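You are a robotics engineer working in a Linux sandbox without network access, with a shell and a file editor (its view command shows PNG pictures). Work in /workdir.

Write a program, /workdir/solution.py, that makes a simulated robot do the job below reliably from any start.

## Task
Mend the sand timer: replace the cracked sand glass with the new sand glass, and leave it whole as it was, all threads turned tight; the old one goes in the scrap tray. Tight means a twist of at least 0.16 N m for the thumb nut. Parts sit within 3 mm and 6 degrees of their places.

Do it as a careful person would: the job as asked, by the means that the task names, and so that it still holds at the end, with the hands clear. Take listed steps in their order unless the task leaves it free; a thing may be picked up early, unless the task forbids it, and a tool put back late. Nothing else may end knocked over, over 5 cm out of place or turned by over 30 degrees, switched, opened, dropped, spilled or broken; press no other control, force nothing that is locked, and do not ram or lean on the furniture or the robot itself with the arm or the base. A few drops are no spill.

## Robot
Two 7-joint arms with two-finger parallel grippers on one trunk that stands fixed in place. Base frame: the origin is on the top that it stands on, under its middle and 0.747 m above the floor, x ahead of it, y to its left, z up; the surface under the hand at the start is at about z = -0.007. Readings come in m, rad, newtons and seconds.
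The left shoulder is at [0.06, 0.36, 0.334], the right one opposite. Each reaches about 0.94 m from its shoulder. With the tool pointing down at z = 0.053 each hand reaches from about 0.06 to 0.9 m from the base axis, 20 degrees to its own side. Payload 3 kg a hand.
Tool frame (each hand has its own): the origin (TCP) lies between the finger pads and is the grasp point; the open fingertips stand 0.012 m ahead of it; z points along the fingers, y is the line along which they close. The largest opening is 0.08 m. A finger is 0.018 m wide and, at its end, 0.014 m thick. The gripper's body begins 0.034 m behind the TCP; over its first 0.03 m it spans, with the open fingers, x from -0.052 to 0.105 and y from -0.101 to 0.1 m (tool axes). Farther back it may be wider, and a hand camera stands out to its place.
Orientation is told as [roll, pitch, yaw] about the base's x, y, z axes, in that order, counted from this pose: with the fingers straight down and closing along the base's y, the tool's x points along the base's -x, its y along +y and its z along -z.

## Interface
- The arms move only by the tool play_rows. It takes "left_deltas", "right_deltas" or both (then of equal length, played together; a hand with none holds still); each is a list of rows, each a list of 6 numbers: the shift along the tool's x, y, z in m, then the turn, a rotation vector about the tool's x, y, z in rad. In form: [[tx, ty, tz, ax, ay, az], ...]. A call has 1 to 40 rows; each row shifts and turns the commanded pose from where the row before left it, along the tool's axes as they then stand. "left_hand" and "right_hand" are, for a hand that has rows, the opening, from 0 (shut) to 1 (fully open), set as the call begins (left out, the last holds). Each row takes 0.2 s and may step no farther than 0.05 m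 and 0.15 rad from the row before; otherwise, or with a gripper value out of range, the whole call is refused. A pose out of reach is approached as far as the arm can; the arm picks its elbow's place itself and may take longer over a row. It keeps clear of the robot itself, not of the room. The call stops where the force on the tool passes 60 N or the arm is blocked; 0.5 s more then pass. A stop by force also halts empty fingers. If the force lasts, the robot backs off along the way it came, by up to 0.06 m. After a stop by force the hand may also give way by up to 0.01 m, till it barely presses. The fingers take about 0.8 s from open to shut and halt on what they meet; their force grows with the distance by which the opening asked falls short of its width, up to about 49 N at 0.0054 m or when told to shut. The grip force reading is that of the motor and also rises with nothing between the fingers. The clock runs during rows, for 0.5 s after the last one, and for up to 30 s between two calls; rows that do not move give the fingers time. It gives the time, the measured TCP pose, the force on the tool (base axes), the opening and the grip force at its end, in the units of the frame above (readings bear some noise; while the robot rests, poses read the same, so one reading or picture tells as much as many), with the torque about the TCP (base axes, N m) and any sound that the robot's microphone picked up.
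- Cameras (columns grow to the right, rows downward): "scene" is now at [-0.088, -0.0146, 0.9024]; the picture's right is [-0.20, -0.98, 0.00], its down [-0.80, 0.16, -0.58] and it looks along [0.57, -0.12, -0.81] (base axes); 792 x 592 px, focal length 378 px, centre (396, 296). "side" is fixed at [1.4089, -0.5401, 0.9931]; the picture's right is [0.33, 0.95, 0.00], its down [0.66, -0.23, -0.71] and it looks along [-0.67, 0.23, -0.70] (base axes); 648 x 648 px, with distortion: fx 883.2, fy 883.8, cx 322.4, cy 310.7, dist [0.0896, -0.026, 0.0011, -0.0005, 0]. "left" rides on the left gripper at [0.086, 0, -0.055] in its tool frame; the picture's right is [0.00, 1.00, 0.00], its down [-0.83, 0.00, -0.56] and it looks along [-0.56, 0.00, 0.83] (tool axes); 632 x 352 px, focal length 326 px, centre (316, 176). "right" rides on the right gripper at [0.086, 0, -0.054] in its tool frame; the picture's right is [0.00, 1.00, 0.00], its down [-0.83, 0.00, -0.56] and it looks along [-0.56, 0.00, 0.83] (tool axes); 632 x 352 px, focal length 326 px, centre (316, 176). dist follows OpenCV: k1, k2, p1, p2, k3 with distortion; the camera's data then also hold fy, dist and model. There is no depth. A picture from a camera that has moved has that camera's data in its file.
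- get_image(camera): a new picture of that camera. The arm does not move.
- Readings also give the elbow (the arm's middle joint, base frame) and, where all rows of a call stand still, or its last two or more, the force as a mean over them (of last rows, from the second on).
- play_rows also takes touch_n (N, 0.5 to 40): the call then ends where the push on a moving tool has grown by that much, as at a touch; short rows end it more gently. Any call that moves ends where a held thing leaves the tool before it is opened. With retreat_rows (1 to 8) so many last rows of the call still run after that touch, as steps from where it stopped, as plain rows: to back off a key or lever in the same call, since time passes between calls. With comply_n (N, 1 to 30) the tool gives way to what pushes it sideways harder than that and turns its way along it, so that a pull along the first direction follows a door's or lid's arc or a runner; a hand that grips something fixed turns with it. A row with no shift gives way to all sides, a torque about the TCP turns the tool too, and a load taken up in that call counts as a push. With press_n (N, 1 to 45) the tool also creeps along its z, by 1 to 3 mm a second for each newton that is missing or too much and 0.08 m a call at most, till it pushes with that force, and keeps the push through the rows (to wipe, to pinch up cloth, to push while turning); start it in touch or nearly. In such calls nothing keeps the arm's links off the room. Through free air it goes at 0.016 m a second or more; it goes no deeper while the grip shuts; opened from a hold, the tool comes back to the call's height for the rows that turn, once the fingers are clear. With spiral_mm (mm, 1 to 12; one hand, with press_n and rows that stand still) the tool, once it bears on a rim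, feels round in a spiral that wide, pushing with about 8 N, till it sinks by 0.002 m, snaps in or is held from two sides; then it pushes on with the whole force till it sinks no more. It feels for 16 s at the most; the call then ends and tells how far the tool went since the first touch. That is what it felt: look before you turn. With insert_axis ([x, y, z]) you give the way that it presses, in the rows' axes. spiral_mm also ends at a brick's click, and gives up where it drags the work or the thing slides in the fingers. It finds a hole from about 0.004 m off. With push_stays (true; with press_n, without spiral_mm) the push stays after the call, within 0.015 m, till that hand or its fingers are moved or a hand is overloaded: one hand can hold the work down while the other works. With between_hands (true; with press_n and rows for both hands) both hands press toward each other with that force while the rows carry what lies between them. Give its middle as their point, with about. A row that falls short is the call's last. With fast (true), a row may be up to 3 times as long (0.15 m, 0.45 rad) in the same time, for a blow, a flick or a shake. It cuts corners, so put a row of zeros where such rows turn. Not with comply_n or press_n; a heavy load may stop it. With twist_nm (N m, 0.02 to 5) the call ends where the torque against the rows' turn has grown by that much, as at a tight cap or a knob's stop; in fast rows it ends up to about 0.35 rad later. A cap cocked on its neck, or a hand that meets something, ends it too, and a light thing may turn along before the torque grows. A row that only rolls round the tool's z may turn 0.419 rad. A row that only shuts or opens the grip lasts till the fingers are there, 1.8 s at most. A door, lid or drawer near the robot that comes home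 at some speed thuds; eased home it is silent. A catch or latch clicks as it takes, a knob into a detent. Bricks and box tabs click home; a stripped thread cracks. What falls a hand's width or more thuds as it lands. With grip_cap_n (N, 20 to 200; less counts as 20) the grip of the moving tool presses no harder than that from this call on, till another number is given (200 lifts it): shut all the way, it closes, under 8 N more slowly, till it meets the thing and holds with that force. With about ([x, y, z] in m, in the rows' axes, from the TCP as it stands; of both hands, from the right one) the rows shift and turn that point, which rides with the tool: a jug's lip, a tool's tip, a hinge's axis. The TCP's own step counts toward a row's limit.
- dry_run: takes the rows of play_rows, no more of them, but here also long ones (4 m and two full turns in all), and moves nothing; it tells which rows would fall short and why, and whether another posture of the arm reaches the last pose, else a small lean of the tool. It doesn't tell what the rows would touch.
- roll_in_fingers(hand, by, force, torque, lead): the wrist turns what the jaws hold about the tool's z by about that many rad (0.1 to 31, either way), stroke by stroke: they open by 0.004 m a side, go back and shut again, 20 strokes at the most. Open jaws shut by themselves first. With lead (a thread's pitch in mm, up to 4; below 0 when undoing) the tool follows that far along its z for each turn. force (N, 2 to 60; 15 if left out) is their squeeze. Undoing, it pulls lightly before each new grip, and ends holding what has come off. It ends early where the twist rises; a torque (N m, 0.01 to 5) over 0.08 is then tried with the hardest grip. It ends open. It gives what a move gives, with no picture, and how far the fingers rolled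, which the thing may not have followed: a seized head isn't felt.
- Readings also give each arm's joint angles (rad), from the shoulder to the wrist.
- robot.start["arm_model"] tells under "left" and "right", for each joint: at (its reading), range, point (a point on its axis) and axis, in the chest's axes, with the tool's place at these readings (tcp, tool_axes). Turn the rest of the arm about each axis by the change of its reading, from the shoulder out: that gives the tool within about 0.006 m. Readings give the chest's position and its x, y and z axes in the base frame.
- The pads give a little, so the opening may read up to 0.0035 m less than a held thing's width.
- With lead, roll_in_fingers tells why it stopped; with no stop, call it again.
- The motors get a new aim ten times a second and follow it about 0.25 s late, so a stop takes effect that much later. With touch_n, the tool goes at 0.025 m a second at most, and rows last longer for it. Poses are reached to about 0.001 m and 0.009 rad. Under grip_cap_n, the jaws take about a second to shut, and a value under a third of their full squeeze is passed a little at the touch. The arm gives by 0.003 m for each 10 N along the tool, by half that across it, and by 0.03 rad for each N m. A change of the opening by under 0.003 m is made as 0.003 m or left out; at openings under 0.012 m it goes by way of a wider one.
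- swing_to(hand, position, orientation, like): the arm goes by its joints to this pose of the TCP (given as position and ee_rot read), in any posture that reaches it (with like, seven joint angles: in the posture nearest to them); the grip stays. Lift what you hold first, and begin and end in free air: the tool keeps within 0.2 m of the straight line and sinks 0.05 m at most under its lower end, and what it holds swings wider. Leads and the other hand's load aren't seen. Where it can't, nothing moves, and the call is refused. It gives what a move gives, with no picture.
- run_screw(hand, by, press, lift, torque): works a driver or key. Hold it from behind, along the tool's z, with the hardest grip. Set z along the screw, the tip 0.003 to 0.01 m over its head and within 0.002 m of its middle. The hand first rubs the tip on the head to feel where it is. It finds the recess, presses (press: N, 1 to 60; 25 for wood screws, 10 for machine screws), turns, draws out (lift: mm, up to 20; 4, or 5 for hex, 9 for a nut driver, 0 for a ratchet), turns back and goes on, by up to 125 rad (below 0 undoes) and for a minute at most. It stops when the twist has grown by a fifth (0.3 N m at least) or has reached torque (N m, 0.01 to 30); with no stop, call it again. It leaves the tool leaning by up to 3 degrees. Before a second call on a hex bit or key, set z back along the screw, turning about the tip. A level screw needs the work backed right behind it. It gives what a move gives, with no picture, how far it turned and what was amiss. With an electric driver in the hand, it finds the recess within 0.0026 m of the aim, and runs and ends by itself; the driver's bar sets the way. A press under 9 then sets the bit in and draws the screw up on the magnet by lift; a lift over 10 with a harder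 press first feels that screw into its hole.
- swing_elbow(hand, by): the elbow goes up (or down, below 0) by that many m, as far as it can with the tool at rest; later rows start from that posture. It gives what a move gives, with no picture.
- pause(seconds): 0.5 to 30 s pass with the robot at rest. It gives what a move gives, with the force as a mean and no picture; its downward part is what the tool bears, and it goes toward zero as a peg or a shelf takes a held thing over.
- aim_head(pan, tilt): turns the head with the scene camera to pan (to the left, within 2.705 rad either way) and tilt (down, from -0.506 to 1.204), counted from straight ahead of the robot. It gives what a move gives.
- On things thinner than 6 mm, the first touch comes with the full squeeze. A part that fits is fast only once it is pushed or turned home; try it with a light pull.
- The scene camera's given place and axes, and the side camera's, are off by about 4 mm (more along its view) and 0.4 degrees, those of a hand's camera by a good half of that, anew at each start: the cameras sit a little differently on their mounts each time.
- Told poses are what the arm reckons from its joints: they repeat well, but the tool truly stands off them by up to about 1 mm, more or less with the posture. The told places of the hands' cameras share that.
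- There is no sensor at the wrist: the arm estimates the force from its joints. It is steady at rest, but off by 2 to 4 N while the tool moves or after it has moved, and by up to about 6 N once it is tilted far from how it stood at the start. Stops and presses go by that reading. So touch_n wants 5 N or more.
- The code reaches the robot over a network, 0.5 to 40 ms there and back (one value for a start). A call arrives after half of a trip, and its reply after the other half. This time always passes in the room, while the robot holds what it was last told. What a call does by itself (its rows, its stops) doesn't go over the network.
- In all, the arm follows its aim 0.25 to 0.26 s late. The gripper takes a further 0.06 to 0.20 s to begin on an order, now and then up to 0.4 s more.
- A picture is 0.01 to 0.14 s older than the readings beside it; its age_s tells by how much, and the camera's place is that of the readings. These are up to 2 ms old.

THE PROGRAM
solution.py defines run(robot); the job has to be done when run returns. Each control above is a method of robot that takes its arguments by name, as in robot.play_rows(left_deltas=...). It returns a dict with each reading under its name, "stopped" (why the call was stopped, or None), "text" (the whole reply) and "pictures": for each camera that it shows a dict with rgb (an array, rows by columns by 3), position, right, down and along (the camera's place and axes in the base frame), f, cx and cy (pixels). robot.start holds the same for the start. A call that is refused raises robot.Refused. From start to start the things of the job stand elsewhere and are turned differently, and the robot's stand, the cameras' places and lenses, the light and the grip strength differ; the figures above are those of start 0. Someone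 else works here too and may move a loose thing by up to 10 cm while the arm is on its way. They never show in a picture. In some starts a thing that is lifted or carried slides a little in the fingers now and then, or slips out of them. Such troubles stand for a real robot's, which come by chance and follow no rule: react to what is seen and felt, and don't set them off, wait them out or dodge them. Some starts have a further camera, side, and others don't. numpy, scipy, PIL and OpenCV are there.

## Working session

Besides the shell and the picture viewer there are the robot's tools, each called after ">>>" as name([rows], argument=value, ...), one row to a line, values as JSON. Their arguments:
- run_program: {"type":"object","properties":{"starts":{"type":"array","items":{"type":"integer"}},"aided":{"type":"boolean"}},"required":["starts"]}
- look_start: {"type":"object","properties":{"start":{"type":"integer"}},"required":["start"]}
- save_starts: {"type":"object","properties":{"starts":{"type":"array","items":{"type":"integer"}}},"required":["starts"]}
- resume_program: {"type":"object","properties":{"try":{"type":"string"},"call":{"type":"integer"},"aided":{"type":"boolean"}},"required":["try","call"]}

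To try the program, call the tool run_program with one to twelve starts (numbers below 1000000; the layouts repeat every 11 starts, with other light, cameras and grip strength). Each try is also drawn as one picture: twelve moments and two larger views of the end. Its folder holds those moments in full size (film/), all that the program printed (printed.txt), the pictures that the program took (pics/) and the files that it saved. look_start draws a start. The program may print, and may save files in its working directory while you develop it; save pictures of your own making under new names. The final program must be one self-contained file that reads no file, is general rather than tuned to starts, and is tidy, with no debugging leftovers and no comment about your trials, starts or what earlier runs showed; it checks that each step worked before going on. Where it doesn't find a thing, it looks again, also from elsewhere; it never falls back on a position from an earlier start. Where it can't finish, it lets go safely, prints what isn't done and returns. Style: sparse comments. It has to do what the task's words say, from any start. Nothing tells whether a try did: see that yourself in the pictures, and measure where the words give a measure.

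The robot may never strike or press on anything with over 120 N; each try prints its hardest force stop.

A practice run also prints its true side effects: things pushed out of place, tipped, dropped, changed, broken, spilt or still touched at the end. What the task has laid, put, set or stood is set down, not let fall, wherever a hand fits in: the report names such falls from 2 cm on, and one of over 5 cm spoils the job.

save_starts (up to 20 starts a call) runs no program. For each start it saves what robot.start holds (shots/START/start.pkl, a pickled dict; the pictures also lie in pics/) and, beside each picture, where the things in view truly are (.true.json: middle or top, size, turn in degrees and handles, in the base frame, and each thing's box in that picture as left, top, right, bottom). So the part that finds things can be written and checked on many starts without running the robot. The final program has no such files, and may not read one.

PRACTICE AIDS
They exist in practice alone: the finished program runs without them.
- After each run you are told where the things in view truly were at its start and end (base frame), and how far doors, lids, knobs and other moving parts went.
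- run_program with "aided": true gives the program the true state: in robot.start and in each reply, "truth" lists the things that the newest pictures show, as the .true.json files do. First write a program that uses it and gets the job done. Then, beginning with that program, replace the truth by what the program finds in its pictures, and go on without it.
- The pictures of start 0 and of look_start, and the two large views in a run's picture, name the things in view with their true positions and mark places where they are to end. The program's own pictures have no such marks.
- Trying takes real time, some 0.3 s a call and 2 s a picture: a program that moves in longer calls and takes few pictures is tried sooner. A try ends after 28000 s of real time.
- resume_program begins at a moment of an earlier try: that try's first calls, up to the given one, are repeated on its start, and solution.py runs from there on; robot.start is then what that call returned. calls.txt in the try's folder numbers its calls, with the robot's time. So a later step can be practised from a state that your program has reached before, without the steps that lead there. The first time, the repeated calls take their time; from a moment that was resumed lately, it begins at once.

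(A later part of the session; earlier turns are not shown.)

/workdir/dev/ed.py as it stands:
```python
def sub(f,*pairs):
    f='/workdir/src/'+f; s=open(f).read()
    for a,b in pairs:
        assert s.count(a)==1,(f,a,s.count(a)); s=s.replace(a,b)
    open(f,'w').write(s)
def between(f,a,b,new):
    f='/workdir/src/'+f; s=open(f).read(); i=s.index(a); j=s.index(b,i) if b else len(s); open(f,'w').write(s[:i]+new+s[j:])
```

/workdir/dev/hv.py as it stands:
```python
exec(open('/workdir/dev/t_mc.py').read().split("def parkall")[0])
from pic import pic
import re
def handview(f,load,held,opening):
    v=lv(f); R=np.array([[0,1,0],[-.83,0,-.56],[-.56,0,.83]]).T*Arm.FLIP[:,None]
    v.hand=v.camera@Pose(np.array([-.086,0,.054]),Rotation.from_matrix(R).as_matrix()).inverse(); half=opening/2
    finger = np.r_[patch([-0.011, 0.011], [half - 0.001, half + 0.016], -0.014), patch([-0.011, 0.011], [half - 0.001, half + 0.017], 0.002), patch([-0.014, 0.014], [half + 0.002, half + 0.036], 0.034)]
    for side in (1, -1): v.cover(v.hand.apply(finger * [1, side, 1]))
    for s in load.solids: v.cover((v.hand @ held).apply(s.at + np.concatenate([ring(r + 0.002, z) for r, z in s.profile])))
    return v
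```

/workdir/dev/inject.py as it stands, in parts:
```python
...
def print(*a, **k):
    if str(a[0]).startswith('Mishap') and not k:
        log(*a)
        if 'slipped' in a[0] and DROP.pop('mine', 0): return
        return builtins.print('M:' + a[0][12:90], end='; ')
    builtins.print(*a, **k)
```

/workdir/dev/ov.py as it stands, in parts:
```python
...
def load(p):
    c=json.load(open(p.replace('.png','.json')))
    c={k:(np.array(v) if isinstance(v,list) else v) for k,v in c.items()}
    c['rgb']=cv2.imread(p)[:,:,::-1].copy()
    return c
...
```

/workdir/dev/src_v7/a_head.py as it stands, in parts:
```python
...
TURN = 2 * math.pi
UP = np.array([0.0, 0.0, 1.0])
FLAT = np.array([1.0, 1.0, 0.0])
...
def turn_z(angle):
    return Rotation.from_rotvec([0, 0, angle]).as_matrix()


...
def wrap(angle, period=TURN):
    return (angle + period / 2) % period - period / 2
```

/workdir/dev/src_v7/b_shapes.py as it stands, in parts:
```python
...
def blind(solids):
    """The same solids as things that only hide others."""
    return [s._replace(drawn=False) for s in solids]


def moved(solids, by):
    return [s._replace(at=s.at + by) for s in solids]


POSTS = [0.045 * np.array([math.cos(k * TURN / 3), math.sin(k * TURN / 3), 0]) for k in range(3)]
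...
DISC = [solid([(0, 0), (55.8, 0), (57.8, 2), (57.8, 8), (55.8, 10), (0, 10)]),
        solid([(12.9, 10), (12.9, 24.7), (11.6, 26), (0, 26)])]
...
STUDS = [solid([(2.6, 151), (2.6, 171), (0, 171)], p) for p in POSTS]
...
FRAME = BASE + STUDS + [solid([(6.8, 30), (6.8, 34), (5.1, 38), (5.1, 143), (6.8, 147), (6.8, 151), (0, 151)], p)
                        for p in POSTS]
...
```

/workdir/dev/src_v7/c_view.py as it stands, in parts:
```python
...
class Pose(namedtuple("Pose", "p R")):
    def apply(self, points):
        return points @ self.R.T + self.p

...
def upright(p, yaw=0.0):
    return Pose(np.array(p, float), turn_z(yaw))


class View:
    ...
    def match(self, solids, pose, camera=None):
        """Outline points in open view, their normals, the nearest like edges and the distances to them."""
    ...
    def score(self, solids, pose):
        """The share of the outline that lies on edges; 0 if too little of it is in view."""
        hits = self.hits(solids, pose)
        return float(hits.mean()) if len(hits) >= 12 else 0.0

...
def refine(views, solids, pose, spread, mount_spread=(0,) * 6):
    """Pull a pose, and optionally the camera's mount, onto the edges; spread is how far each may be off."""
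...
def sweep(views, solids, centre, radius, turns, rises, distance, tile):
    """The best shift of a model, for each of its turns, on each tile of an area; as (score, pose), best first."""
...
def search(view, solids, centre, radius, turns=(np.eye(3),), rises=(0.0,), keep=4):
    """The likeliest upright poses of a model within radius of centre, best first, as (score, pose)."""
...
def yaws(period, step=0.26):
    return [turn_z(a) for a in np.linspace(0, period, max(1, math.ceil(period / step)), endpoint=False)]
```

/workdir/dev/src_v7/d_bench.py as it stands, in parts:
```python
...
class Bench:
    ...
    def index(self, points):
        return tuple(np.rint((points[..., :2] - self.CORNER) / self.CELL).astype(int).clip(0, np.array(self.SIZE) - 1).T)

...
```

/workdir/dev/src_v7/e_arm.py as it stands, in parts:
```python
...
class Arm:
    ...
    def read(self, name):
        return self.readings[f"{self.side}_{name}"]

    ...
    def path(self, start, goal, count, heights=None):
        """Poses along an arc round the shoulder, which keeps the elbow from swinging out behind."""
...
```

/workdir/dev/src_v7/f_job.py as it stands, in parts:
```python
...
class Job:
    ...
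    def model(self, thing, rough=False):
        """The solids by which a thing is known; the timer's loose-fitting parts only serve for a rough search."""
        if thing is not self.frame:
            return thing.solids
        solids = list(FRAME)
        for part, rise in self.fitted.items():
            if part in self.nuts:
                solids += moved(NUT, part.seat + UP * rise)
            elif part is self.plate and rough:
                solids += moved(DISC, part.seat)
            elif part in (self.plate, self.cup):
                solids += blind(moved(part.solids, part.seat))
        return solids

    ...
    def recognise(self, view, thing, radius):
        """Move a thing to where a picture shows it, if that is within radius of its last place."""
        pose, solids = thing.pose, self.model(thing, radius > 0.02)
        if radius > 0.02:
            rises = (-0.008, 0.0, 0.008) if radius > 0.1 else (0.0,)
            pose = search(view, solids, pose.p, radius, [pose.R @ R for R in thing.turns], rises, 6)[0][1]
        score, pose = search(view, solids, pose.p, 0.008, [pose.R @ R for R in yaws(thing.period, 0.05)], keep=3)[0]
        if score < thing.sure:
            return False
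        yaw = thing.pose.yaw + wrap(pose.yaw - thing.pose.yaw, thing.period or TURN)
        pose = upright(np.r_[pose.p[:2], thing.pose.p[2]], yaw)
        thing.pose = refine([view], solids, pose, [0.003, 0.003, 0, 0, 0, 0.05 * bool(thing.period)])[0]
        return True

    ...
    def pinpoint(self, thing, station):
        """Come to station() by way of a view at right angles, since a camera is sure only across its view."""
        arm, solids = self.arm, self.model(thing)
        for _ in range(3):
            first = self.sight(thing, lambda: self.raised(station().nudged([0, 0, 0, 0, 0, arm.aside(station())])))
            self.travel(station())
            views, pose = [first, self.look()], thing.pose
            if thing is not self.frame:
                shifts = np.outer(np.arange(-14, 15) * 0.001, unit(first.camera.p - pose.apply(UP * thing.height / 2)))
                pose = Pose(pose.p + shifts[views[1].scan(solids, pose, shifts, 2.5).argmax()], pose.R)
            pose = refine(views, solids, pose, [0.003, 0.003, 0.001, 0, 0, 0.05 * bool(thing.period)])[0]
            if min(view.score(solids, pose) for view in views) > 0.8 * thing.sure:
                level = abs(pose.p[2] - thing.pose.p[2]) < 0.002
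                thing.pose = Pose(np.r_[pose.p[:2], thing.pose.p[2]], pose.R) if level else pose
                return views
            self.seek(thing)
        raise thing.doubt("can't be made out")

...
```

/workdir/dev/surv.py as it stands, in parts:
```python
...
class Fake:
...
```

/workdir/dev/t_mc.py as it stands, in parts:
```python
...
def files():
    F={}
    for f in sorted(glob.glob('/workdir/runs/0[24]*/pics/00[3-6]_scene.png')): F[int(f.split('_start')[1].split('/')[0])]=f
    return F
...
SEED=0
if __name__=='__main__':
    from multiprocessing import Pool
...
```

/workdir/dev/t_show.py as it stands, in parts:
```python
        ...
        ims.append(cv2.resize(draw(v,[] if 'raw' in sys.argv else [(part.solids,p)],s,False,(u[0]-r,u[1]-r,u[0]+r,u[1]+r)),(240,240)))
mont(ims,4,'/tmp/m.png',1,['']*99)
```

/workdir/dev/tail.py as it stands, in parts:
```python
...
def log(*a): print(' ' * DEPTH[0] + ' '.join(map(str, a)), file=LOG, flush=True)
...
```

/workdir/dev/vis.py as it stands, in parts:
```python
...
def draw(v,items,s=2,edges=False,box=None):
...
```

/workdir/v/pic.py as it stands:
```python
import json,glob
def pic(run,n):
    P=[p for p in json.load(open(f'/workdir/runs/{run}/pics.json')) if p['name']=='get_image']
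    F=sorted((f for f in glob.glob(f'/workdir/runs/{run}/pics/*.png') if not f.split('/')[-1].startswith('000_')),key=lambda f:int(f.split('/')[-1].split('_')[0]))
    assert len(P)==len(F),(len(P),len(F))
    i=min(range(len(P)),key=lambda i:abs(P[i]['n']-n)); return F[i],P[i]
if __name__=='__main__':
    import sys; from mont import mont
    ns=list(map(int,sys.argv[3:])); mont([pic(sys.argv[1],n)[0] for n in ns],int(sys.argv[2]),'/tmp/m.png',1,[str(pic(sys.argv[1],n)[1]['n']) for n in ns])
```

```bash
cd /workdir && grep -h -A60 "> start_nut" runs/04[467]_*/log.txt | grep "= gauge\|= lower\|> start_nut" | sed 's/ *= gauge  -> None held//; s/ *= lower.*->/ L/; s/ *> start_nut.*/#/' | tr -d '\n' | tr '#' '\n' | cut -c1-90
```

```text
  = gauge -> None held [-0.8,-0.1,-19.6]y-29.9t0.2 TRUE [-1.1,-1.1,-20.6]t0 L 0.003301 
  = gauge -> None held [-0.7,-0.0,-16.5]y90.3t0.6 TRUE [-0.8,-0.8,-16.9]t0 L 0.003194 
  = gauge -> None held [0.0,0.1,-15.8]y57.0t0.1 TRUE [0.6,-0.6,-16.1]t0 L 0.003081 
  = gauge -> None held [-0.5,-0.2,-15.4]y45.0 TRUE [-0.0,-0.5,-15.9]t0 L 0.003108 
  = gauge -> None held [0.3,-0.0,-15.8]y96.8t0.3 TRUE [0.1,-0.3,-16.1]t0 L 0.002935 
  = gauge -> None held [0.2,-0.2,-15.4]y54.7t0.2 TRUE [0.5,0.3,-16.1]t0 L 0.003264 
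  = gauge -> None held [0.2,-0.2,-15.1]y9.1t0.3 TRUE [-0.9,-0.5,-15.8]t0 L 0.003177 
  = gauge -> None held [0.1,0.1,-15.3]y-36.0t0.4 TRUE [0.4,-0.2,-15.4]t0 L 0.003174 
  = gauge -> None held [0.4,0.2,-15.7]y-126.2t0.3 TRUE [-0.4,-1.0,-16.2]t0 L 0.003124 
  = gauge -> None held [-0.0,0.3,-16.1]y-35.9t0.2 TRUE [0.4,-0.5,-16.6]t0 L 0.002963 
  = gauge -> None held [-0.0,-0.1,-15.8]y-176.5t0.6 TRUE [-0.1,-0.6,-15.8]t0 L 0.002861 
  = gauge -> None held [0.1,-0.0,-15.8]y1.9t0.5 TRUE [0.8,-0.8,-16.0]t0 L 0.003278 
  = gauge -> None held [-0.7,0.1,-15.4]y0.4t0.5 TRUE [-0.4,-0.2,-15.8]t0 L 0.003106 
  = gauge -> None held [-0.7,0.2,-16.5]y-38.6t0.3 TRUE [-0.0,-0.1,-16.7]t0 L 0.002917 
  = gauge -> None held [0.2,0.0,-16.0]y-29.8t0.2 TRUE [0.3,-0.2,-16.3]t0 L 0.002952 
  = gauge -> None held [-0.7,0.2,-16.5]y96.3t0.2 TRUE [-0.8,-0.4,-17.1]t0 L 0.002737 
  = gauge -> None held [-0.5,-0.4,-15.5]y25.3t0.4 TRUE [-0.3,-0.4,-15.8]t0 L 0.003338 
  = gauge -> None held [-0.4,-0.2,-15.8]y50.0t0.5 TRUE [0.0,-0.6,-16.3]t0 L 0.003327 
  = gauge -> None held [-0.4,-0.0,-14.7]y37.9 TRUE [0.4,-0.3,-15.7]t0 L 0.003465 
  = gauge -> None held [-0.7,0.1,-15.7]y112.1t0.1 TRUE [-0.6,-0.0,-16.6]t0 L 0.003381 
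  = gauge -> None held [-1.4,-0.2,-15.8]y1.6t0.1 TRUE [-0.3,-0.2,-17.0]t0 L 0.003255 
  = gauge -> None held [-0.2,-0.2,-15.6]y107.2t0.5 TRUE [0.1,-0.5,-16.2]t0 L 0.003019 
  = gauge -> None held [0.1,0.0,-15.7]y86.2t0.4 TRUE [0.0,0.1,-16.4]t0 L 0.002565 
  = gauge -> None held [-0.5,-0.0,-15.5]y121.0t0.7 TRUE [-0.7,-0.3,-16.2]t0 L 0.003005 
  = gauge -> None held [-0.4,-0.1,-16.1]y55.5t0.4 TRUE [-0.1,-0.4,-17.1]t0 L 0.003282 
  = gauge -> None held [-0.3,-0.0,-15.0]y56.2t0.6 TRUE [-0.1,-1.0,-16.0]t1 L 0.003191 
  = gauge -> None held [-0.4,-0.2,-16.9]y26.6t0.3 TRUE [0.3,-1.0,-17.9]t0 L 0.003076 
  = gauge -> None held [-0.3,-0.2,-15.7]y122.1t0.1 TRUE [0.4,-0.1,-16.5]t0 L 0.003108 
  = gauge -> None held [0.0,-0.1,-15.4]y-59.9 TRUE [0.0,0.3,-16.1]t0 L 0.003249 
  = gauge -> None held [0.4,-0.1,-15.9]y4.5t0.3 TRUE [0.7,0.6,-15.8]t0 L 0.002867 
  = gauge -> None held [-0.5,0.1,-15.7]y71.3t0.2 TRUE [0.3,-0.1,-16.1]t0 L 0.003191 
  = gauge -> None held [-0.5,-0.1,-17.0]y19.8t0.2 TRUE [0.5,0.1,-17.9]t1 L 0.003321 
  = gauge -> None held [-0.1,-0.2,-15.4]y154.6t0.2 TRUE [0.1,-0.1,-16.7]t0 L 0.003461 

  = gauge -> None held [-0.5,-0.2,-16.4]y-59.9t0.6 TRUE [0.7,0.1,-16.9]t0 L 0.003046 

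  = gauge -> None held [-0.6,-0.1,-16.2]y-59.9t0.3 TRUE [-0.4,-0.0,-16.7]t0 L 0.003016 
  = gauge -> None held [-0.1,0.0,-14.8]y-45.0t0.4 TRUE [0.9,-0.3,-15.0]t0 L 0.003452 

  = gauge -> None held [0.0,-0.0,-16.5]y-44.8 TRUE [-0.1,0.1,-16.9]t0 L 0.002876 

  = gauge -> None held [-0.2,0.1,-16.6]y-44.7t0.4 TRUE [-0.0,-0.5,-17.1]t0 L 0.002383 

  = gauge -> None held [-0.5,0.2,-16.1]y-15.0t0.3 TRUE [-0.5,-0.3,-16.3]t0 L 0.003003 
  = gauge -> None held [-0.6,-0.0,-15.0]y47.3t0.7 TRUE [-0.9,0.4,-15.5]t0 L 0.00276 

  = gauge -> None held [-1.0,-0.0,-16.3]y-0.2t0.3 TRUE [-0.9,0.3,-16.0]t0 L 0.002724 

  = gauge -> None held [-0.5,0.2,-15.8]y29.9t0.3 TRUE [-0.5,0.6,-16.1]t0 L 0.003192 
  = gauge -> None held [-0.9,0.4,-16.2]y-118.0t0.3 TRUE [-1.0,0.5,-16.4]t0 L 0.003066 
  = gauge -> None held [-0.9,-0.0,-16.1]y175.0t0.4 TRUE [-0.7,-0.0,-17.4]t0 L 0.003407 
  = gauge -> None held [-1.0,-0.2,-15.8]y93.5 TRUE [0.4,0.2,-16.3]t0 L 0.003428 
  = gauge -> None held [0.8,-0.3,-15.7]y18.8t0.1 TRUE [0.9,-0.4,-16.1]t0 L 8.824e-05 
  = gauge -> None held [0.2,-0.1,-15.4]y-98.4t0.6 TRUE [0.5,-0.2,-15.4]t1 L 0.003266 
  = gauge -> None held [-0.8,0.2,-15.0]y143.4t0.5 TRUE [-0.4,-0.0,-15.0]t0 L 0.002859 
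  = gauge -> None held [0.1,0.1,-16.2]y17.4t0.4 TRUE [-0.0,0.7,-16.2]t0 L 0.002998 
  = gauge -> None held [-0.8,-0.2,-16.5]y35.8t0.2 TRUE [-0.7,0.3,-16.7]t0 L 0.003037 
  = gauge -> None held [-0.9,-0.1,-16.0]y86.4t0.2 TRUE [-0.1,0.1,-16.3]t0 L 0.00318 
  = gauge -> None held [-0.4,-0.0,-16.2]y36.8 TRUE [-0.1,0.1,-16.2]t0 L 0.003043 
  = gauge -> None held [-0.2,0.2,-16.0]y111.2t0.6 TRUE [1.6,0.8,-16.9]t0 L 0.006573  L 0.0
  = gauge -> None held [-0.2,-0.2,-16.4]y75.2t0.8 TRUE [1.0,0.8,-17.6]t0 L 0.003112 
  = gauge -> None held [-0.1,0.0,-15.3]y92.5t0.4 TRUE [0.4,0.7,-16.2]t0 L 0.003065 
  = gauge -> None held [-0.0,-0.1,-16.3]y122.5t0.6 TRUE [0.9,-0.1,-17.8]t0 L 0.003461 
```

```bash
cd /workdir && cat > dev/t_pin.py <<'EOF'
exec(open('/workdir/dev/hv.py').read())
def nums(s): return np.array([float(x) for x in s.split(',')])/1000
def cases(pat,stage='start_nut'):
    out=[]
    for d in sorted(glob.glob('/workdir/runs/'+pat)):
        if not os.path.exists(d+'/mounts.json'): continue
        run=d.split('/')[-1]; cur=None; L=open(d+'/log.txt').read().split('\n')
        for i,l in enumerate(L):
            m=re.match(r' *> (\w+) ?(\w*)',l)
            if m and m[1]!='seek': cur=m[1],m[2]
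            m=re.search(r'= pinpoint timer .*\(view(\d+) view(\d+)\) \[([^]]*)\]y(\S+) ERR\[([^]]*)\]y(\S+)',l)
            if m and cur[0]==stage and int(m[1]):
                out.append(dict(run=run,k=['first','second','third'].index(cur[1]),ns=(int(m[1]),int(m[2])),found=upright(nums(m[3]),math.radians(float(m[4]))),true=upright((nums(m[3])-nums(m[5]))*FLAT+UP*nums(m[3])[2],math.radians(float(m[4])-float(m[6])))))
    return out
def setup(c):
    job=Job(Fake(0)); job.frame.pose=c['true']
    job.fitted={p:0.0 for p in [job.new,job.cup,job.plate]}; job.fitted.update({n:0.0002 for n in job.nuts[:c['k']]})
    views=[]
    for n in c['ns']:
        f,_=pic(c['run'],n); side='left' if 'left' in f else 'right'
        v=handview(f,job.nuts[0],upright([0,0,-0.016]),0.023); p,R=json.load(open(f"/workdir/runs/{c['run']}/mounts.json"))[side]
        v.camera=v.camera@Pose(np.array(p),np.array(R)); views.append(v)
    return job,views
if __name__=='__main__':
    c=[c for c in cases('047_start33')][1]; job,views=setup(c); v=views[0]
    f,_=pic(c['run'],834); c['ns']=(834,841); job,views=setup(c); v=views[0]
    S=job.model(job.frame); t=c['true']
    p=refine([v],S,t,[.003,.003,0,0,0,.05])[0]; print(p.p,math.degrees(p.yaw),v.score(S,p))
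    found,step=sweep([v],S,t.p,0.008,[t.R@R for R in yaws(TURN/3,0.05)],(0,),np.linalg.norm(v.camera.p-t.p-UP*.18),0.18); print(step)
    for s,q in found[:12]: print(round(s,2),(q.p-t.p)*1000,math.degrees(q.yaw-t.yaw))
    R=search(v,S,t.p,0.008,[t.R@R for R in yaws(TURN/3,0.05)],keep=3)
    for s,q in R: print(round(s,2),(q.p-t.p)*1000,math.degrees(q.yaw-t.yaw))
    cv2.imwrite('/tmp/m.png',np.vstack([draw(v,[(S,p)],2,True)[:520],draw(v,[(S,R[0][1])],2,True)[:520]]))
EOF
export OMP_NUM_THREADS=1 OPENBLAS_NUM_THREADS=1; python dev/t_pin.py
```

```text
[ 0.51873645 -0.26114628 -0.0068    ] -11.726431746540142 0.7126088074307149
0.0007620717720818937
0.73 [0.76207177 0.         0.        ] 0.0
0.63 [ 0.         -6.85864595  0.        ] 8.571428571428571
0.59 [ 0.         -4.57243063  0.        ] 5.7142857142857135
0.55 [ 0.         -2.28621532  0.        ] 2.857142857142856
0.54 [ 0.         -8.38278949  0.        ] 11.428571428571425
0.18 [ 6.09657418 -4.57243063  0.        ] 111.42857142857143
0.17 [-1.52414354 -8.38278949  0.        ] 14.285714285714285
0.16 [ 6.09657418 -6.85864595  0.        ] 108.57142857142857
0.16 [ 8.38278949 -4.57243063  0.        ] 114.28571428571428
0.15 [-8.38278949  7.62071772  0.        ] 17.142857142857142
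0.15 [ 7.62071772 -8.38278949  0.        ] 105.7142857142857
0.14 [-6.85864595 -1.52414354  0.        ] 28.57142857142857
0.72 [ 0.85945392 -0.06769242 -0.41041461] 0.3476317716346832
0.71 [-0.14603463 -6.05424869  0.15977484] 7.8182589924532
0.66 [ 1.44919457e-01 -3.64951797e+00 -2.90524369e-03] 4.7967865163089085
```

View /tmp/m.png

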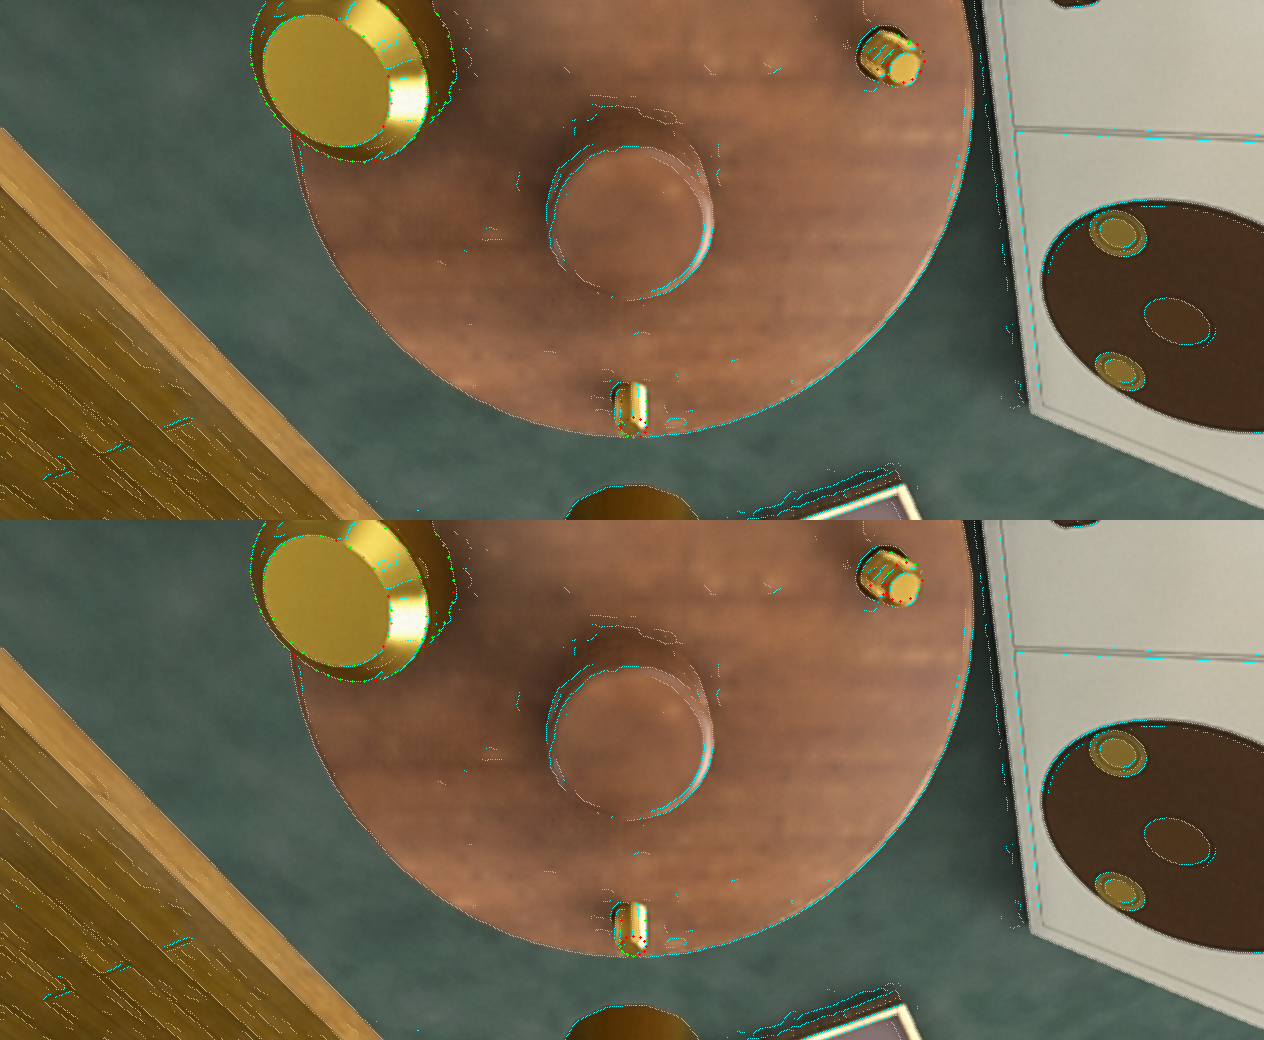

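```bash
cd /workdir && cat dev/ed.py && cat > /tmp/e.py <<'EOF'
exec(open('/workdir/dev/ed.py').read())
sub('f_job.py',
('''        """The solids by which a thing is known; the timer's loose-fitting parts only serve for a rough search."""''',
'''        """The solids by which a thing is known. The timer's loose-fitting parts only serve for a rough search,
        and the little that shows of a stud above the plate counts threefold."""'''),
('''        solids = list(FRAME)
''','''        solids = FRAME + STUDS * 2 * (self.plate in self.fitted)
'''),
('''pose, solids = thing.pose, self.model(thing, radius > 0.02)''','''pose, solids = thing.pose, self.model(thing, True)'''),
('''            if thing is not self.frame:
                shifts = np.outer''','''            if thing is self.frame:
                turns = [pose.R @ turn_z(a) for a in np.arange(-3, 4) * 0.012]
                pose = sweep(views, solids, pose.p, 0.002, turns, [0.0], 0.08, 1.0)[0][0][1]
            else:
                shifts = np.outer'''),
('''            if min(view.score(solids, pose) for view in views) > 0.8 * thing.sure:''','''            if min(view.score(solids, pose) for view in views) > 0.8 * thing.sure:'''))
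sub('c_view.py',
('''    return [turn_z(a) for a in np.linspace(0, period, max(1, math.ceil(period / step)), endpoint=False)]''',
'''    count = max(1, math.ceil(period / step))
    return [turn_z((k - count // 2) * period / count) for k in range(count)]'''))
EOF
python /tmp/e.py; grep -n "yaws(" src/*.py | cut -c1-170
cat >> dev/t_pin.py <<'EOF'
EOF
python - <<'EOF'
s=open('/workdir/dev/t_pin.py').read().split("if __name__")[0]
s+='''
def one(c):
    job,views=setup(c); rng=np.random.default_rng(c['ns'][0]); out=[]
    job.arm=job.arms[0]; job.travel=lambda *a:None; job.raised=lambda p:p
    def seek(t): raise KeyError
    job.seek=seek
    for k in range(3):
        job.frame.pose=upright(c['true'].p+np.r_[rng.uniform(-.0028,.0028,2),0],c['true'].yaw+rng.uniform(-.1,.1))
        it=iter(views); job.look=lambda: next(it)
        try:
            job.pinpoint(job.frame,lambda: job.arm.pose); P=job.frame.pose; s=POSTS[c['k']]
            out.append('%s %s y%.1f s%.2f/%.2f r%.2f'%(((P.apply(s)-c['found'].apply(s))[:2]*1000).round(1),((P.apply(s)-c['true'].apply(s))[:2]*1000).round(1),math.degrees(wrap(P.yaw-c['true'].yaw)),*[v.score(job.model(job.frame),P) for v in views],views[0].score(job.model(job.frame,True),P)) if k==0 else str(((P.apply(s)-c['found'].apply(s))[:2]*1000).round(1)))
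        except Exception as e: out.append(repr(e))
    return c['run'][1:]+' k%d '%c['k']+' | '.join(out)
if __name__=='__main__':
    from multiprocessing import Pool
    with Pool(2) as P:
        for l in P.imap(one,cases(sys.argv[1])): print(l,flush=True)
'''
open('/workdir/dev/t_pin.py','w').write(s)
EOF
export OMP_NUM_THREADS=1 OPENBLAS_NUM_THREADS=1; time python dev/t_pin.py '04[467]*'
```

```text
def sub(f,*pairs):
    f='/workdir/src/'+f; s=open(f).read()
    for a,b in pairs:
        assert s.count(a)==1,(f,a,s.count(a)); s=s.replace(a,b)
    open(f,'w').write(s)
def between(f,a,b,new):
    f='/workdir/src/'+f; s=open(f).read(); i=s.index(a); j=s.index(b,i) if b else len(s); open(f,'w').write(s[:i]+new+s[j:])
src/c_view.py:210:def yaws(period, step=0.26):
src/d_bench.py:20:        self.sure, self.period, self.turns = sure, period, yaws(period, 0.26 if radius < 0.08 else 0.1)
src/f_job.py:84:            score, pose = search(view, whole, middle, 0.6, yaws(TURN / 3, 0.5), keep=6)[0]
src/f_job.py:89:                    score, pose = search(view, BOARD, self.new.pose.p, 0.12, yaws(math.pi, 0.06))[0]
src/f_job.py:121:        score, pose = search(view, solids, pose.p, 0.008, [pose.R @ R for R in yaws(thing.period, 0.05)], keep=3)[0]
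src/h_fallen.py:24:        skin, compass = part.skin - middle, yaws(TURN, 0.2 if part.height > 0.1 else 0.53)
src/h_fallen.py:132:                hands = [pose @ Pose(np.zeros(3), R) @ grip @ Pose(np.array([0, y, 0]), np.eye(3)) for R in yaws(TURN, 0.262) for y in sides]
44_start22 k0 [-0.1  0. ] [-0.  -0.2] y0.3 s0.55/0.57 r0.56 | [-0.1  0. ] | [-0.1  0. ]
44_start22 k1 [0.1 0.1] [-0.6 -0.8] y0.4 s0.58/0.63 r0.47 | [0.1 0.1] | [0.1 0.1]
44_start22 k2 [-0.  0.] [-0.8  0. ] y-0.5 s0.59/0.57 r0.61 | [-0.  0.] | [-0.  0.]
44_start23 k0 [-0.1  0. ] [-0.3 -0.3] y-0.6 s0.62/0.56 r0.63 | [-0.1  0. ] | [-0.1  0. ]
44_start23 k1 [0.8 0.6] [0.5 0.4] y0.0 s0.51/0.64 r0.64 | [0.8 0.6] | [0.8 0.6]
44_start23 k2 [-0.  -0.1] [-0.1 -0.1] y0.1 s0.69/0.66 r0.69 | [-0.  -0.1] | [-0.  -0.1]
44_start24 k0 [0.1 0.1] [-0.4 -0.6] y0.0 s0.61/0.54 r0.55 | [0.2 0. ] | [0.1 0.1]
44_start24 k1 [-0.   0.1] [-0.3 -0.1] y0.3 s0.62/0.65 r0.56 | [-0.   0.1] | [-0.   0.1]
44_start24 k2 [ 0. -0.] [ 0.  -1.2] y0.5 s0.61/0.66 r0.63 | [ 0. -0.] | [ 0. -0.]
44_start25 k0 [-0.  0.] [-1.   1.1] y-0.2 s0.45/0.57 r0.35 | [-0.  0.] | [-0.  0.]
44_start25 k1 [-0.  0.] [-1.   1.4] y0.8 s0.48/0.47 r0.35 | [-0.  0.] | [-0.  0.]
44_start25 k2 [ 0. -0.] [-1.4  0.8] y0.1 s0.63/0.59 r0.59 | [ 0. -0.] | [ 0. -0.]
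44_start26 k0 [0.3 0. ] [0.5 0.5] y0.6 s0.65/0.50 r0.63 | [0.3 0. ] | [0.3 0. ]
44_start26 k1 [-0.1  0.2] [-0.3  1.4] y1.1 s0.67/0.64 r0.54 | [-0.1  0.2] | [-0.1  0.2]
44_start26 k2 [0.1 0.1] [ 0.5 -0.1] y0.0 s0.69/0.66 r0.56 | [0.1 0.1] | [0.1 0.1]
44_start27 k0 [-0.2 -0.3] [-0.2 -1.1] y-0.3 s0.60/0.61 r0.54 | [-0.2 -0.3] | [-0.2 -0.3]
44_start27 k1 [0.5 0.4] [0.2 0.4] y0.0 s0.56/0.65 r0.48 | KeyError() | [3.7 2.9]
44_start27 k2 [ 0. -0.] [-0.2  0.4] y0.3 s0.64/0.65 r0.56 | [ 0. -0.] | [ 0. -0.]
44_start28 k0 [-0.3 -0.1] [0.3 0.5] y0.8 s0.60/0.61 r0.50 | [-0.3 -0.1] | [-0.3 -0.1]
44_start28 k1 KeyError() | [0.4 0.5] | [0.5 0.5]
44_start28 k2 [ 0.1 -0. ] [ 0.2 -0.6] y0.3 s0.66/0.70 r0.55 | [ 0.1 -0. ] | [ 0.1 -0. ]
44_start29 k0 [0.1 0.2] [0.2 0.1] y0.2 s0.43/0.57 r0.50 | [0.1 0.2] | [0.1 0.2]
44_start29 k1 [ 0.1 -0.2] [-0.1 -0.5] y-0.0 s0.49/0.44 r0.52 | [ 0.1 -0.2] | [ 0.1 -0.2]
44_start29 k2 [-0.   0.1] [0.1 0.1] y0.5 s0.61/0.54 r0.64 | [-0.   0.1] | [-0.   0.1]
44_start30 k0 [-0.1  0. ] [-0.2 -1. ] y-0.2 s0.63/0.64 r0.55 | [-0.1  0. ] | [-0.1  0. ]
44_start30 k1 [0.1 0.1] [ 0.9 -0.8] y-0.1 s0.58/0.71 r0.66 | [0.1 0.1] | [0.1 0.1]
44_start30 k2 [-0. -0.] [-0.2  0.2] y-0.3 s0.73/0.70 r0.74 | [-0. -0.] | [-0. -0.]
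44_start31 k0 [-0.1 -0. ] [ 0.3 -0. ] y0.5 s0.62/0.60 r0.62 | [-0.1 -0. ] | [-0.1 -0. ]
44_start31 k1 [0.  0.1] [-0.7 -0.6] y0.8 s0.58/0.64 r0.56 | [0.  0.1] | [0.  0.1]
44_start31 k2 [ 0.  -0.1] [ 0.1 -0.2] y-0.0 s0.62/0.57 r0.61 | [ 0.  -0.1] | [ 0.  -0.1]
44_start32 k0 [-0.4  0.4] [-0.7 -0.2] y0.4 s0.65/0.62 r0.52 | [-0.4  0.3] | [-0.4  0.3]
44_start32 k1 [-0.  0.] [-0.7 -0.9] y0.3 s0.57/0.66 r0.47 | [-0.  0.] | [-0.  0.]
44_start32 k2 [-0.1 -0. ] [-0.1  0.3] y0.3 s0.68/0.66 r0.68 | [-0.1 -0. ] | [-0.1 -0. ]
46_start44 k0 [-0.   0.1] [0.1 0.2] y0.5 s0.64/0.63 r0.52 | [-0.   0.1] | [-0.   0.1]
46_start44 k1 [0.2 0.1] [-0.3 -0. ] y-0.0 s0.46/0.68 r0.43 | [0.2 0.1] | [0.2 0.1]
46_start44 k2 [0.  0.1] [0.2 0.2] y-0.2 s0.63/0.70 r0.62 | [0.  0.1] | [0.  0.1]
46_start46 k0 [0. 0.] [-0.2  0. ] y0.1 s0.65/0.39 r0.67 | [0. 0.] | [0. 0.]
46_start46 k1 [ 0.1 -0.3] [ 0.1 -0.5] y-0.1 s0.65/0.63 r0.64 | [ 0.1 -0.3] | [ 0.1 -0.3]
46_start46 k2 [0.1 0. ] [0.2 0.2] y0.1 s0.72/0.67 r0.65 | [0.1 0. ] | [0.1 0. ]
46_start51 k0 [0.1 0.2] [ 0.8 -0.4] y0.0 s0.49/0.59 r0.58 | [0.1 0.2] | [0.1 0.2]
46_start51 k1 [0.  0.1] [-0.6  1. ] y0.9 s0.55/0.42 r0.43 | [0.  0.1] | [0.  0.1]
46_start52 k0 [-0.1 -0.3] [ 0.4 -0.8] y-0.7 s0.58/0.58 r0.45 | [-0.1 -0.3] | [-0.1 -0.3]
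46_start52 k1 [-0.3 -0.4] [-0.  -0.8] y0.1 s0.48/0.59 r0.55 | [-0.3 -0.4] | [-0.3 -0.4]
46_start52 k2 [ 0.1 -0. ] [ 0.7 -0.1] y-0.1 s0.67/0.60 r0.70 | [ 0.1 -0. ] | [ 0.1 -0. ]
47_start33 k0 [0.  0.2] [0.6 0.1] y0.2 s0.57/0.60 r0.63 | [0.  0.2] | [0.  0.2]
47_start33 k1 [15.1 25.1] [ 0.2 -0.2] y0.3 s0.62/0.63 r0.58 | [15.1 25.1] | [15.1 25.1]
47_start35 k0 [-0.1  0.1] [-0.6  0. ] y-0.6 s0.65/0.43 r0.58 | [-0.1  0.1] | [-0.1  0.1]
47_start35 k1 [ 0.  -0.3] [ 0.2 -0.8] y-0.7 s0.68/0.65 r0.68 | [ 0.  -0.3] | [ 0.  -0.3]
47_start35 k2 [0. 0.] [-0.6 -0.8] y0.4 s0.68/0.69 r0.53 | [0. 0.] | [0. 0.]
47_start38 k0 [-0.3 -0.2] [0.2 0.3] y-0.2 s0.60/0.61 r0.66 | [-0.3 -0.2] | [-0.3 -0.2]
47_start38 k1 [-0.1 -0. ] [-1.   0.6] y0.8 s0.52/0.65 r0.47 | [-0.1 -0. ] | [-0.1 -0. ]
47_start38 k2 [0. 0.] [-0.1  0.4] y-0.1 s0.64/0.65 r0.61 | [0. 0.] | [0. 0.]
47_start40 k0 [-0.2  0. ] [-0.3 -0.6] y-0.7 s0.50/0.63 r0.38 | [-0.2  0. ] | [-0.2  0. ]
47_start40 k0 [-0.3  0. ] [-0.3 -1. ] y-0.8 s0.54/0.62 r0.41 | [-0.3  0. ] | [-0.3  0. ]
47_start40 k1 [-0.  -0.1] [-0.3 -0.3] y0.6 s0.68/0.55 r0.60 | [-0.  -0.1] | [-0.  -0.1]
47_start40 k2 [ 0.  -0.1] [ 0.1 -0.6] y-0.2 s0.65/0.64 r0.66 | [ 0.  -0.1] | [ 0.  -0.1]
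real	1m6.315s
user	2m10.629s
sys	0m0.455s
```

```bash
cd /workdir && cat > /tmp/e.py <<'EOF'
exec(open('/workdir/dev/ed.py').read())
between('f_job.py','        pose, solids = thing.pose, self.model(thing, True)','        yaw = thing.pose.yaw + wrap',
'''        pose, solids, near, plate_score = thing.pose, self.model(thing), 0.008, 1.0
        if radius > 0.02:
            rises = (-0.008, 0.0, 0.008) if radius > 0.1 else (0.0,)
            pose = search(view, self.model(thing, True), pose.p, radius, [pose.R @ R for R in thing.turns], rises, 6)[0][1]
        if thing is self.frame and self.plate in self.fitted:
            plate_score, plate = search(view, moved(DISC, self.plate.seat) + blind(solids), pose.p, near)[0]
            pose, near = Pose(plate.p, pose.R), 0.002
        score, pose = search(view, solids, pose.p, near, [pose.R @ R for R in yaws(thing.period, 0.03)], keep=3)[0]
        if min(score, plate_score) < thing.sure:
            return False
''')
EOF
python /tmp/e.py; sed -i 's/views\[0\].score(job.model(job.frame,True),P))/search(views[0],moved(DISC,job.plate.seat)+blind(job.model(job.frame)),P.p,0.008)[0][0])/' dev/t_pin.py
export OMP_NUM_THREADS=1 OPENBLAS_NUM_THREADS=1; time python dev/t_pin.py '04[467]*' | sed 's/  */ /g'
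```

```text
44_start22 k0 [-0.1 0. ] [-0. -0.2] y0.3 s0.55/0.57 r0.75 | [-0.1 0. ] | [-0.1 0. ]
44_start22 k1 [0. 0.] [-0.7 -0.9] y0.5 s0.59/0.63 r0.65 | [0. 0.] | [0.1 0. ]
44_start22 k2 [-0. 0.] [-0.8 0. ] y-0.5 s0.59/0.57 r0.71 | [-0. 0.] | [-0. 0.]
44_start23 k0 [-0.1 0.1] [-0.4 -0.2] y-0.6 s0.61/0.57 r0.83 | [-0.1 0.1] | [-0.1 0.1]
44_start23 k1 [0.8 0.6] [0.5 0.4] y0.0 s0.51/0.64 r0.69 | [0.8 0.6] | [0.8 0.6]
44_start23 k2 [-0. -0.1] [-0.1 -0.1] y0.1 s0.69/0.66 r0.68 | [-0. -0.1] | [-0. -0.1]
44_start24 k0 [0.3 0.1] [-0.3 -0.6] y0.2 s0.60/0.53 r0.83 | [0.3 0.1] | [0.3 0.1]
44_start24 k1 [-0. 0.1] [-0.3 -0.1] y0.3 s0.62/0.65 r0.72 | [-0. 0.1] | [-0. 0.1]
44_start24 k2 [ 0. -0.] [ 0. -1.2] y0.5 s0.61/0.66 r0.59 | [ 0. -0.] | [ 0. -0.]
44_start25 k0 [-0.1 0. ] [-1. 1.1] y-0.3 s0.45/0.58 r0.73 | [-0.1 0. ] | [-0.1 0. ]
44_start25 k1 [-0. 0.] [-1. 1.4] y0.8 s0.48/0.47 r0.57 | [-0. 0.] | [ 0.7 -0.6]
44_start25 k2 [0. 0.] [-1.4 0.9] y0.1 s0.63/0.58 r0.65 | [0. 0.] | [0. 0.]
44_start26 k0 [0.3 0. ] [0.5 0.5] y0.6 s0.65/0.50 r0.87 | [0.3 0. ] | [0.3 0. ]
44_start26 k1 [-0.1 0.2] [-0.3 1.4] y1.1 s0.67/0.64 r0.71 | [-0.1 0.2] | [-0.1 0.2]
44_start26 k2 [0.1 0. ] [ 0.5 -0.1] y0.0 s0.69/0.66 r0.56 | [0.1 0. ] | [0.1 0. ]
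44_start27 k0 [-0.2 -0.2] [-0.2 -1. ] y-0.2 s0.60/0.61 r0.81 | [-0.2 -0.2] | [-0.2 -0.2]
44_start27 k1 [0.5 0.4] [0.2 0.4] y0.0 s0.56/0.65 r0.70 | [-0.2 -0.1] | [0.5 0.4]
44_start27 k2 [ 0. -0.] [-0.2 0.4] y0.3 s0.64/0.65 r0.70 | [ 0. -0.] | [ 0. -0.]
44_start28 k0 [-0.1 0.1] [0.5 0.6] y1.0 s0.60/0.61 r0.83 | [-0.1 0.1] | [-0.1 0.1]
44_start28 k1 [0.4 0.4] [-0.2 -0.5] y0.5 s0.36/0.64 r0.67 | [0.4 0.4] | [0.4 0.4]
44_start28 k2 [ 0.1 -0. ] [ 0.2 -0.6] y0.3 s0.66/0.70 r0.74 | [ 0.1 -0. ] | [ 0.1 -0. ]
44_start29 k0 [0.1 0.2] [0.2 0.1] y0.2 s0.43/0.57 r0.73 | [0.1 0.2] | [0.1 0.2]
44_start29 k1 [-0.6 0.5] [-0.8 0.2] y0.7 s0.50/0.47 r0.63 | [ 0. -0.] | [-0.6 0.5]
44_start29 k2 [-0. 0.1] [0.1 0.2] y0.4 s0.61/0.55 r0.73 | [-0. 0.1] | [-0. 0.1]
44_start30 k0 [-0.1 0. ] [-0.2 -1. ] y-0.2 s0.63/0.64 r0.81 | [-0.1 0. ] | [-0.1 0. ]
44_start30 k1 [0.1 0.1] [ 0.9 -0.8] y-0.1 s0.58/0.71 r0.71 | [0.1 0.1] | [0.1 0.1]
44_start30 k2 [-0. -0.] [-0.2 0.2] y-0.3 s0.73/0.70 r0.73 | [-0. -0.] | [-0. -0.]
44_start31 k0 [-0.1 0. ] [0.3 0. ] y0.6 s0.62/0.60 r0.78 | [-0.1 0. ] | [-0.1 0. ]
44_start31 k1 [0. 0.1] [-0.7 -0.6] y0.8 s0.58/0.64 r0.65 | [0. 0.1] | [0. 0.1]
44_start31 k2 [-0. -0.] [ 0.1 -0.2] y-0.0 s0.61/0.59 r0.76 | [-0. -0.] | [-0. -0.]
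44_start32 k0 [-0.4 0.3] [-0.7 -0.2] y0.3 s0.65/0.62 r0.84 | [-0.4 0.3] | [-0.4 0.3]
44_start32 k1 [0.1 0.3] [-0.6 -0.7] y0.1 s0.58/0.66 r0.72 | [-0. 0.] | [0.1 0.3]
44_start32 k2 [-0.1 -0. ] [-0.1 0.3] y0.3 s0.68/0.66 r0.84 | [-0.1 -0. ] | [-0.1 -0. ]
46_start44 k0 [-0.1 0.1] [0.1 0.2] y0.4 s0.64/0.63 r0.83 | [-0. 0.1] | [-0.1 0.1]
46_start44 k1 [-0.1 -0. ] [-0.7 -0.2] y0.3 s0.48/0.67 r0.70 | [-0.1 -0. ] | [0.3 0.1]
46_start44 k2 [0. 0.1] [0.2 0.2] y-0.2 s0.63/0.70 r0.75 | [0. 0.1] | [0. 0.1]
46_start46 k0 [-0. 0.] [-0.3 -0. ] y0.0 s0.65/0.39 r0.87 | [-0. 0.] | [-0. 0.]
46_start46 k1 [ 0.1 -0.3] [ 0.1 -0.5] y-0.1 s0.65/0.63 r0.75 | [ 0.1 -0.3] | [ 0.1 -0.3]
46_start46 k2 [0.1 0. ] [0.2 0.2] y0.1 s0.72/0.67 r0.64 | [0.1 0. ] | [0.1 0. ]
46_start51 k0 [0. 0.2] [ 0.7 -0.4] y-0.1 s0.49/0.59 r0.76 | [0. 0.2] | [0.1 0.2]
46_start51 k1 [0. 0.1] [-0.6 1. ] y0.9 s0.55/0.43 r0.65 | [ 0.8 -0.7] | [ 0.8 -0.7]
46_start52 k0 [ 0. -0.] [ 0.5 -0.5] y-0.4 s0.58/0.58 r0.76 | [ 0. -0.] | [ 0. -0.]
46_start52 k1 [0.4 0.3] [ 0.8 -0.1] y-0.7 s0.47/0.61 r0.68 | [0.4 0.3] | [0.4 0.3]
46_start52 k2 [ 0.1 -0. ] [ 0.7 -0.1] y-0.1 s0.67/0.60 r0.71 | [ 0.1 -0. ] | [ 0.1 -0. ]
47_start33 k0 [-0. 0.2] [0.6 0.1] y0.2 s0.57/0.60 r0.76 | [-0. 0.2] | [-0. 0.2]
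47_start33 k1 [15.7 25.8] [0.8 0.6] y-0.4 s0.61/0.63 r0.75 | [15.7 25.8] | [15.7 25.8]
47_start35 k0 [ 0.7 -0.2] [ 0.1 -0.3] y0.3 s0.65/0.47 r0.88 | [ 0.7 -0.2] | [ 0.7 -0.2]
47_start35 k1 [ 0. -0.3] [ 0.2 -0.8] y-0.7 s0.68/0.65 r0.77 | [ 0. -0.3] | [ 0. -0.3]
47_start35 k2 [0. 0.] [-0.6 -0.8] y0.4 s0.68/0.69 r0.65 | [0. 0.] | [0. 0.]
47_start38 k0 [-0.3 -0.2] [0.2 0.3] y-0.2 s0.60/0.61 r0.80 | [-0.3 -0.2] | [-0.3 -0.2]
47_start38 k1 [-0.1 -0. ] [-1. 0.6] y0.8 s0.52/0.65 r0.71 | [-0.1 -0. ] | [-0.1 -0. ]
47_start38 k2 [0. 0.] [-0.1 0.4] y-0.1 s0.64/0.65 r0.68 | [0. 0.] | [0. 0.]
47_start40 k0 [-0.1 0. ] [-0.3 -0.6] y-0.6 s0.51/0.63 r0.77 | [-0.1 0. ] | [-0.1 0. ]
47_start40 k0 [-0.4 0.1] [-0.4 -1. ] y-0.9 s0.56/0.62 r0.78 | [-0.4 0.1] | [-0.8 0.3]
47_start40 k1 [-0. -0.] [-0.3 -0.3] y0.6 s0.68/0.55 r0.64 | [-0. -0.] | [-0. -0.]
47_start40 k2 [ 0. -0.1] [ 0.1 -0.6] y-0.2 s0.65/0.64 r0.72 | [ 0. -0.1] | [ 0. -0.1]
real	1m22.494s
user	2m40.559s
sys	0m0.235s
```

```bash
cd /workdir && grep -h "= lower\|> let_go" runs/04[467]_*/log.txt | grep -B1 let_go | grep lower | sed 's/.*-> //' | sort -g | awk '{a[NR]=$1} END{print NR, a[1],a[2],a[3],a[4],a[5],a[10],a[int(NR/2)],a[NR-3],a[NR]}'; grep -c "" runs/044*/log.txt | head -3; grep -n "> seek" runs/0[234]*/log.txt | awk -F: '$2>260' | sed 's/runs.//; s/.log.txt//; s/  */ /g' | cut -c1-60 | tr '\n' ';'
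```

```text
201 0.002659 0.003575 0.003716 0.003756 0.003783 0.003922 0.004827 0.006593 0.01438
runs/044_start22/log.txt:2617
runs/044_start23/log.txt:2502
runs/044_start24/log.txt:2533
020_start0:1070: > seek cup;020_start1:1200: > seek thumb nut 2;020_start1:1252: > seek timer;024_start19:1029: > seek scrap tray;024_start2:1043: > seek timer;024_start2:2053: > seek timer;024_start21:1030: > seek timer;025_start15:312: > seek timer;025_start15:350: > seek timer;025_start15:388: > seek timer;025_start15:428: > seek timer;025_start15:468: > seek timer;025_start15:506: > seek timer;025_start20:1474: > seek timer;025_start20:1518: > seek timer;025_start20:1560: > seek timer;025_start20:1603: > seek timer;025_start20:1641: > seek timer;025_start20:1680: > seek timer;025_start21:1035: > seek timer;025_start21:1077: > seek timer;025_start21:1116: > seek timer;025_start21:1156: > seek timer;025_start21:1195: > seek timer;025_start21:1235: > seek timer;025_start3:1037: > seek timer;025_start3:1079: > seek timer;025_start3:1119: > seek timer;025_start3:1164: > seek timer;025_start3:1206: > seek timer;025_start3:1251: > seek timer;026_start15:437: > seek timer;026_start2:436: > seek timer;026_start21:453: > seek timer;042_start5:416: > seek timer;042_start7:456: > seek timer;044_start22:2070: > seek timer;044_start23:1537: > seek first thumb nut;044_start28:1304: > seek timer;044_start31:1421: > seek timer;044_start31:1815: > seek second thumb nut;044_start32:1305: > seek timer;046_start45:1550: > seek timer;046_start49:2297: > seek timer;046_start50:1153: > seek timer;046_start52:724: > seek first thumb nut;046_start53:1549: > seek timer;047_start33:1870: > seek timer;047_start33:1890: > seek timer;047_start33:1918: > seek timer;047_start33:1947: > seek timer;047_start33:1969: >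 seek timer;047_start33:1993: > seek timer;047_start33:2100: > seek timer;047_start40:1713: > seek first thumb nut;
```

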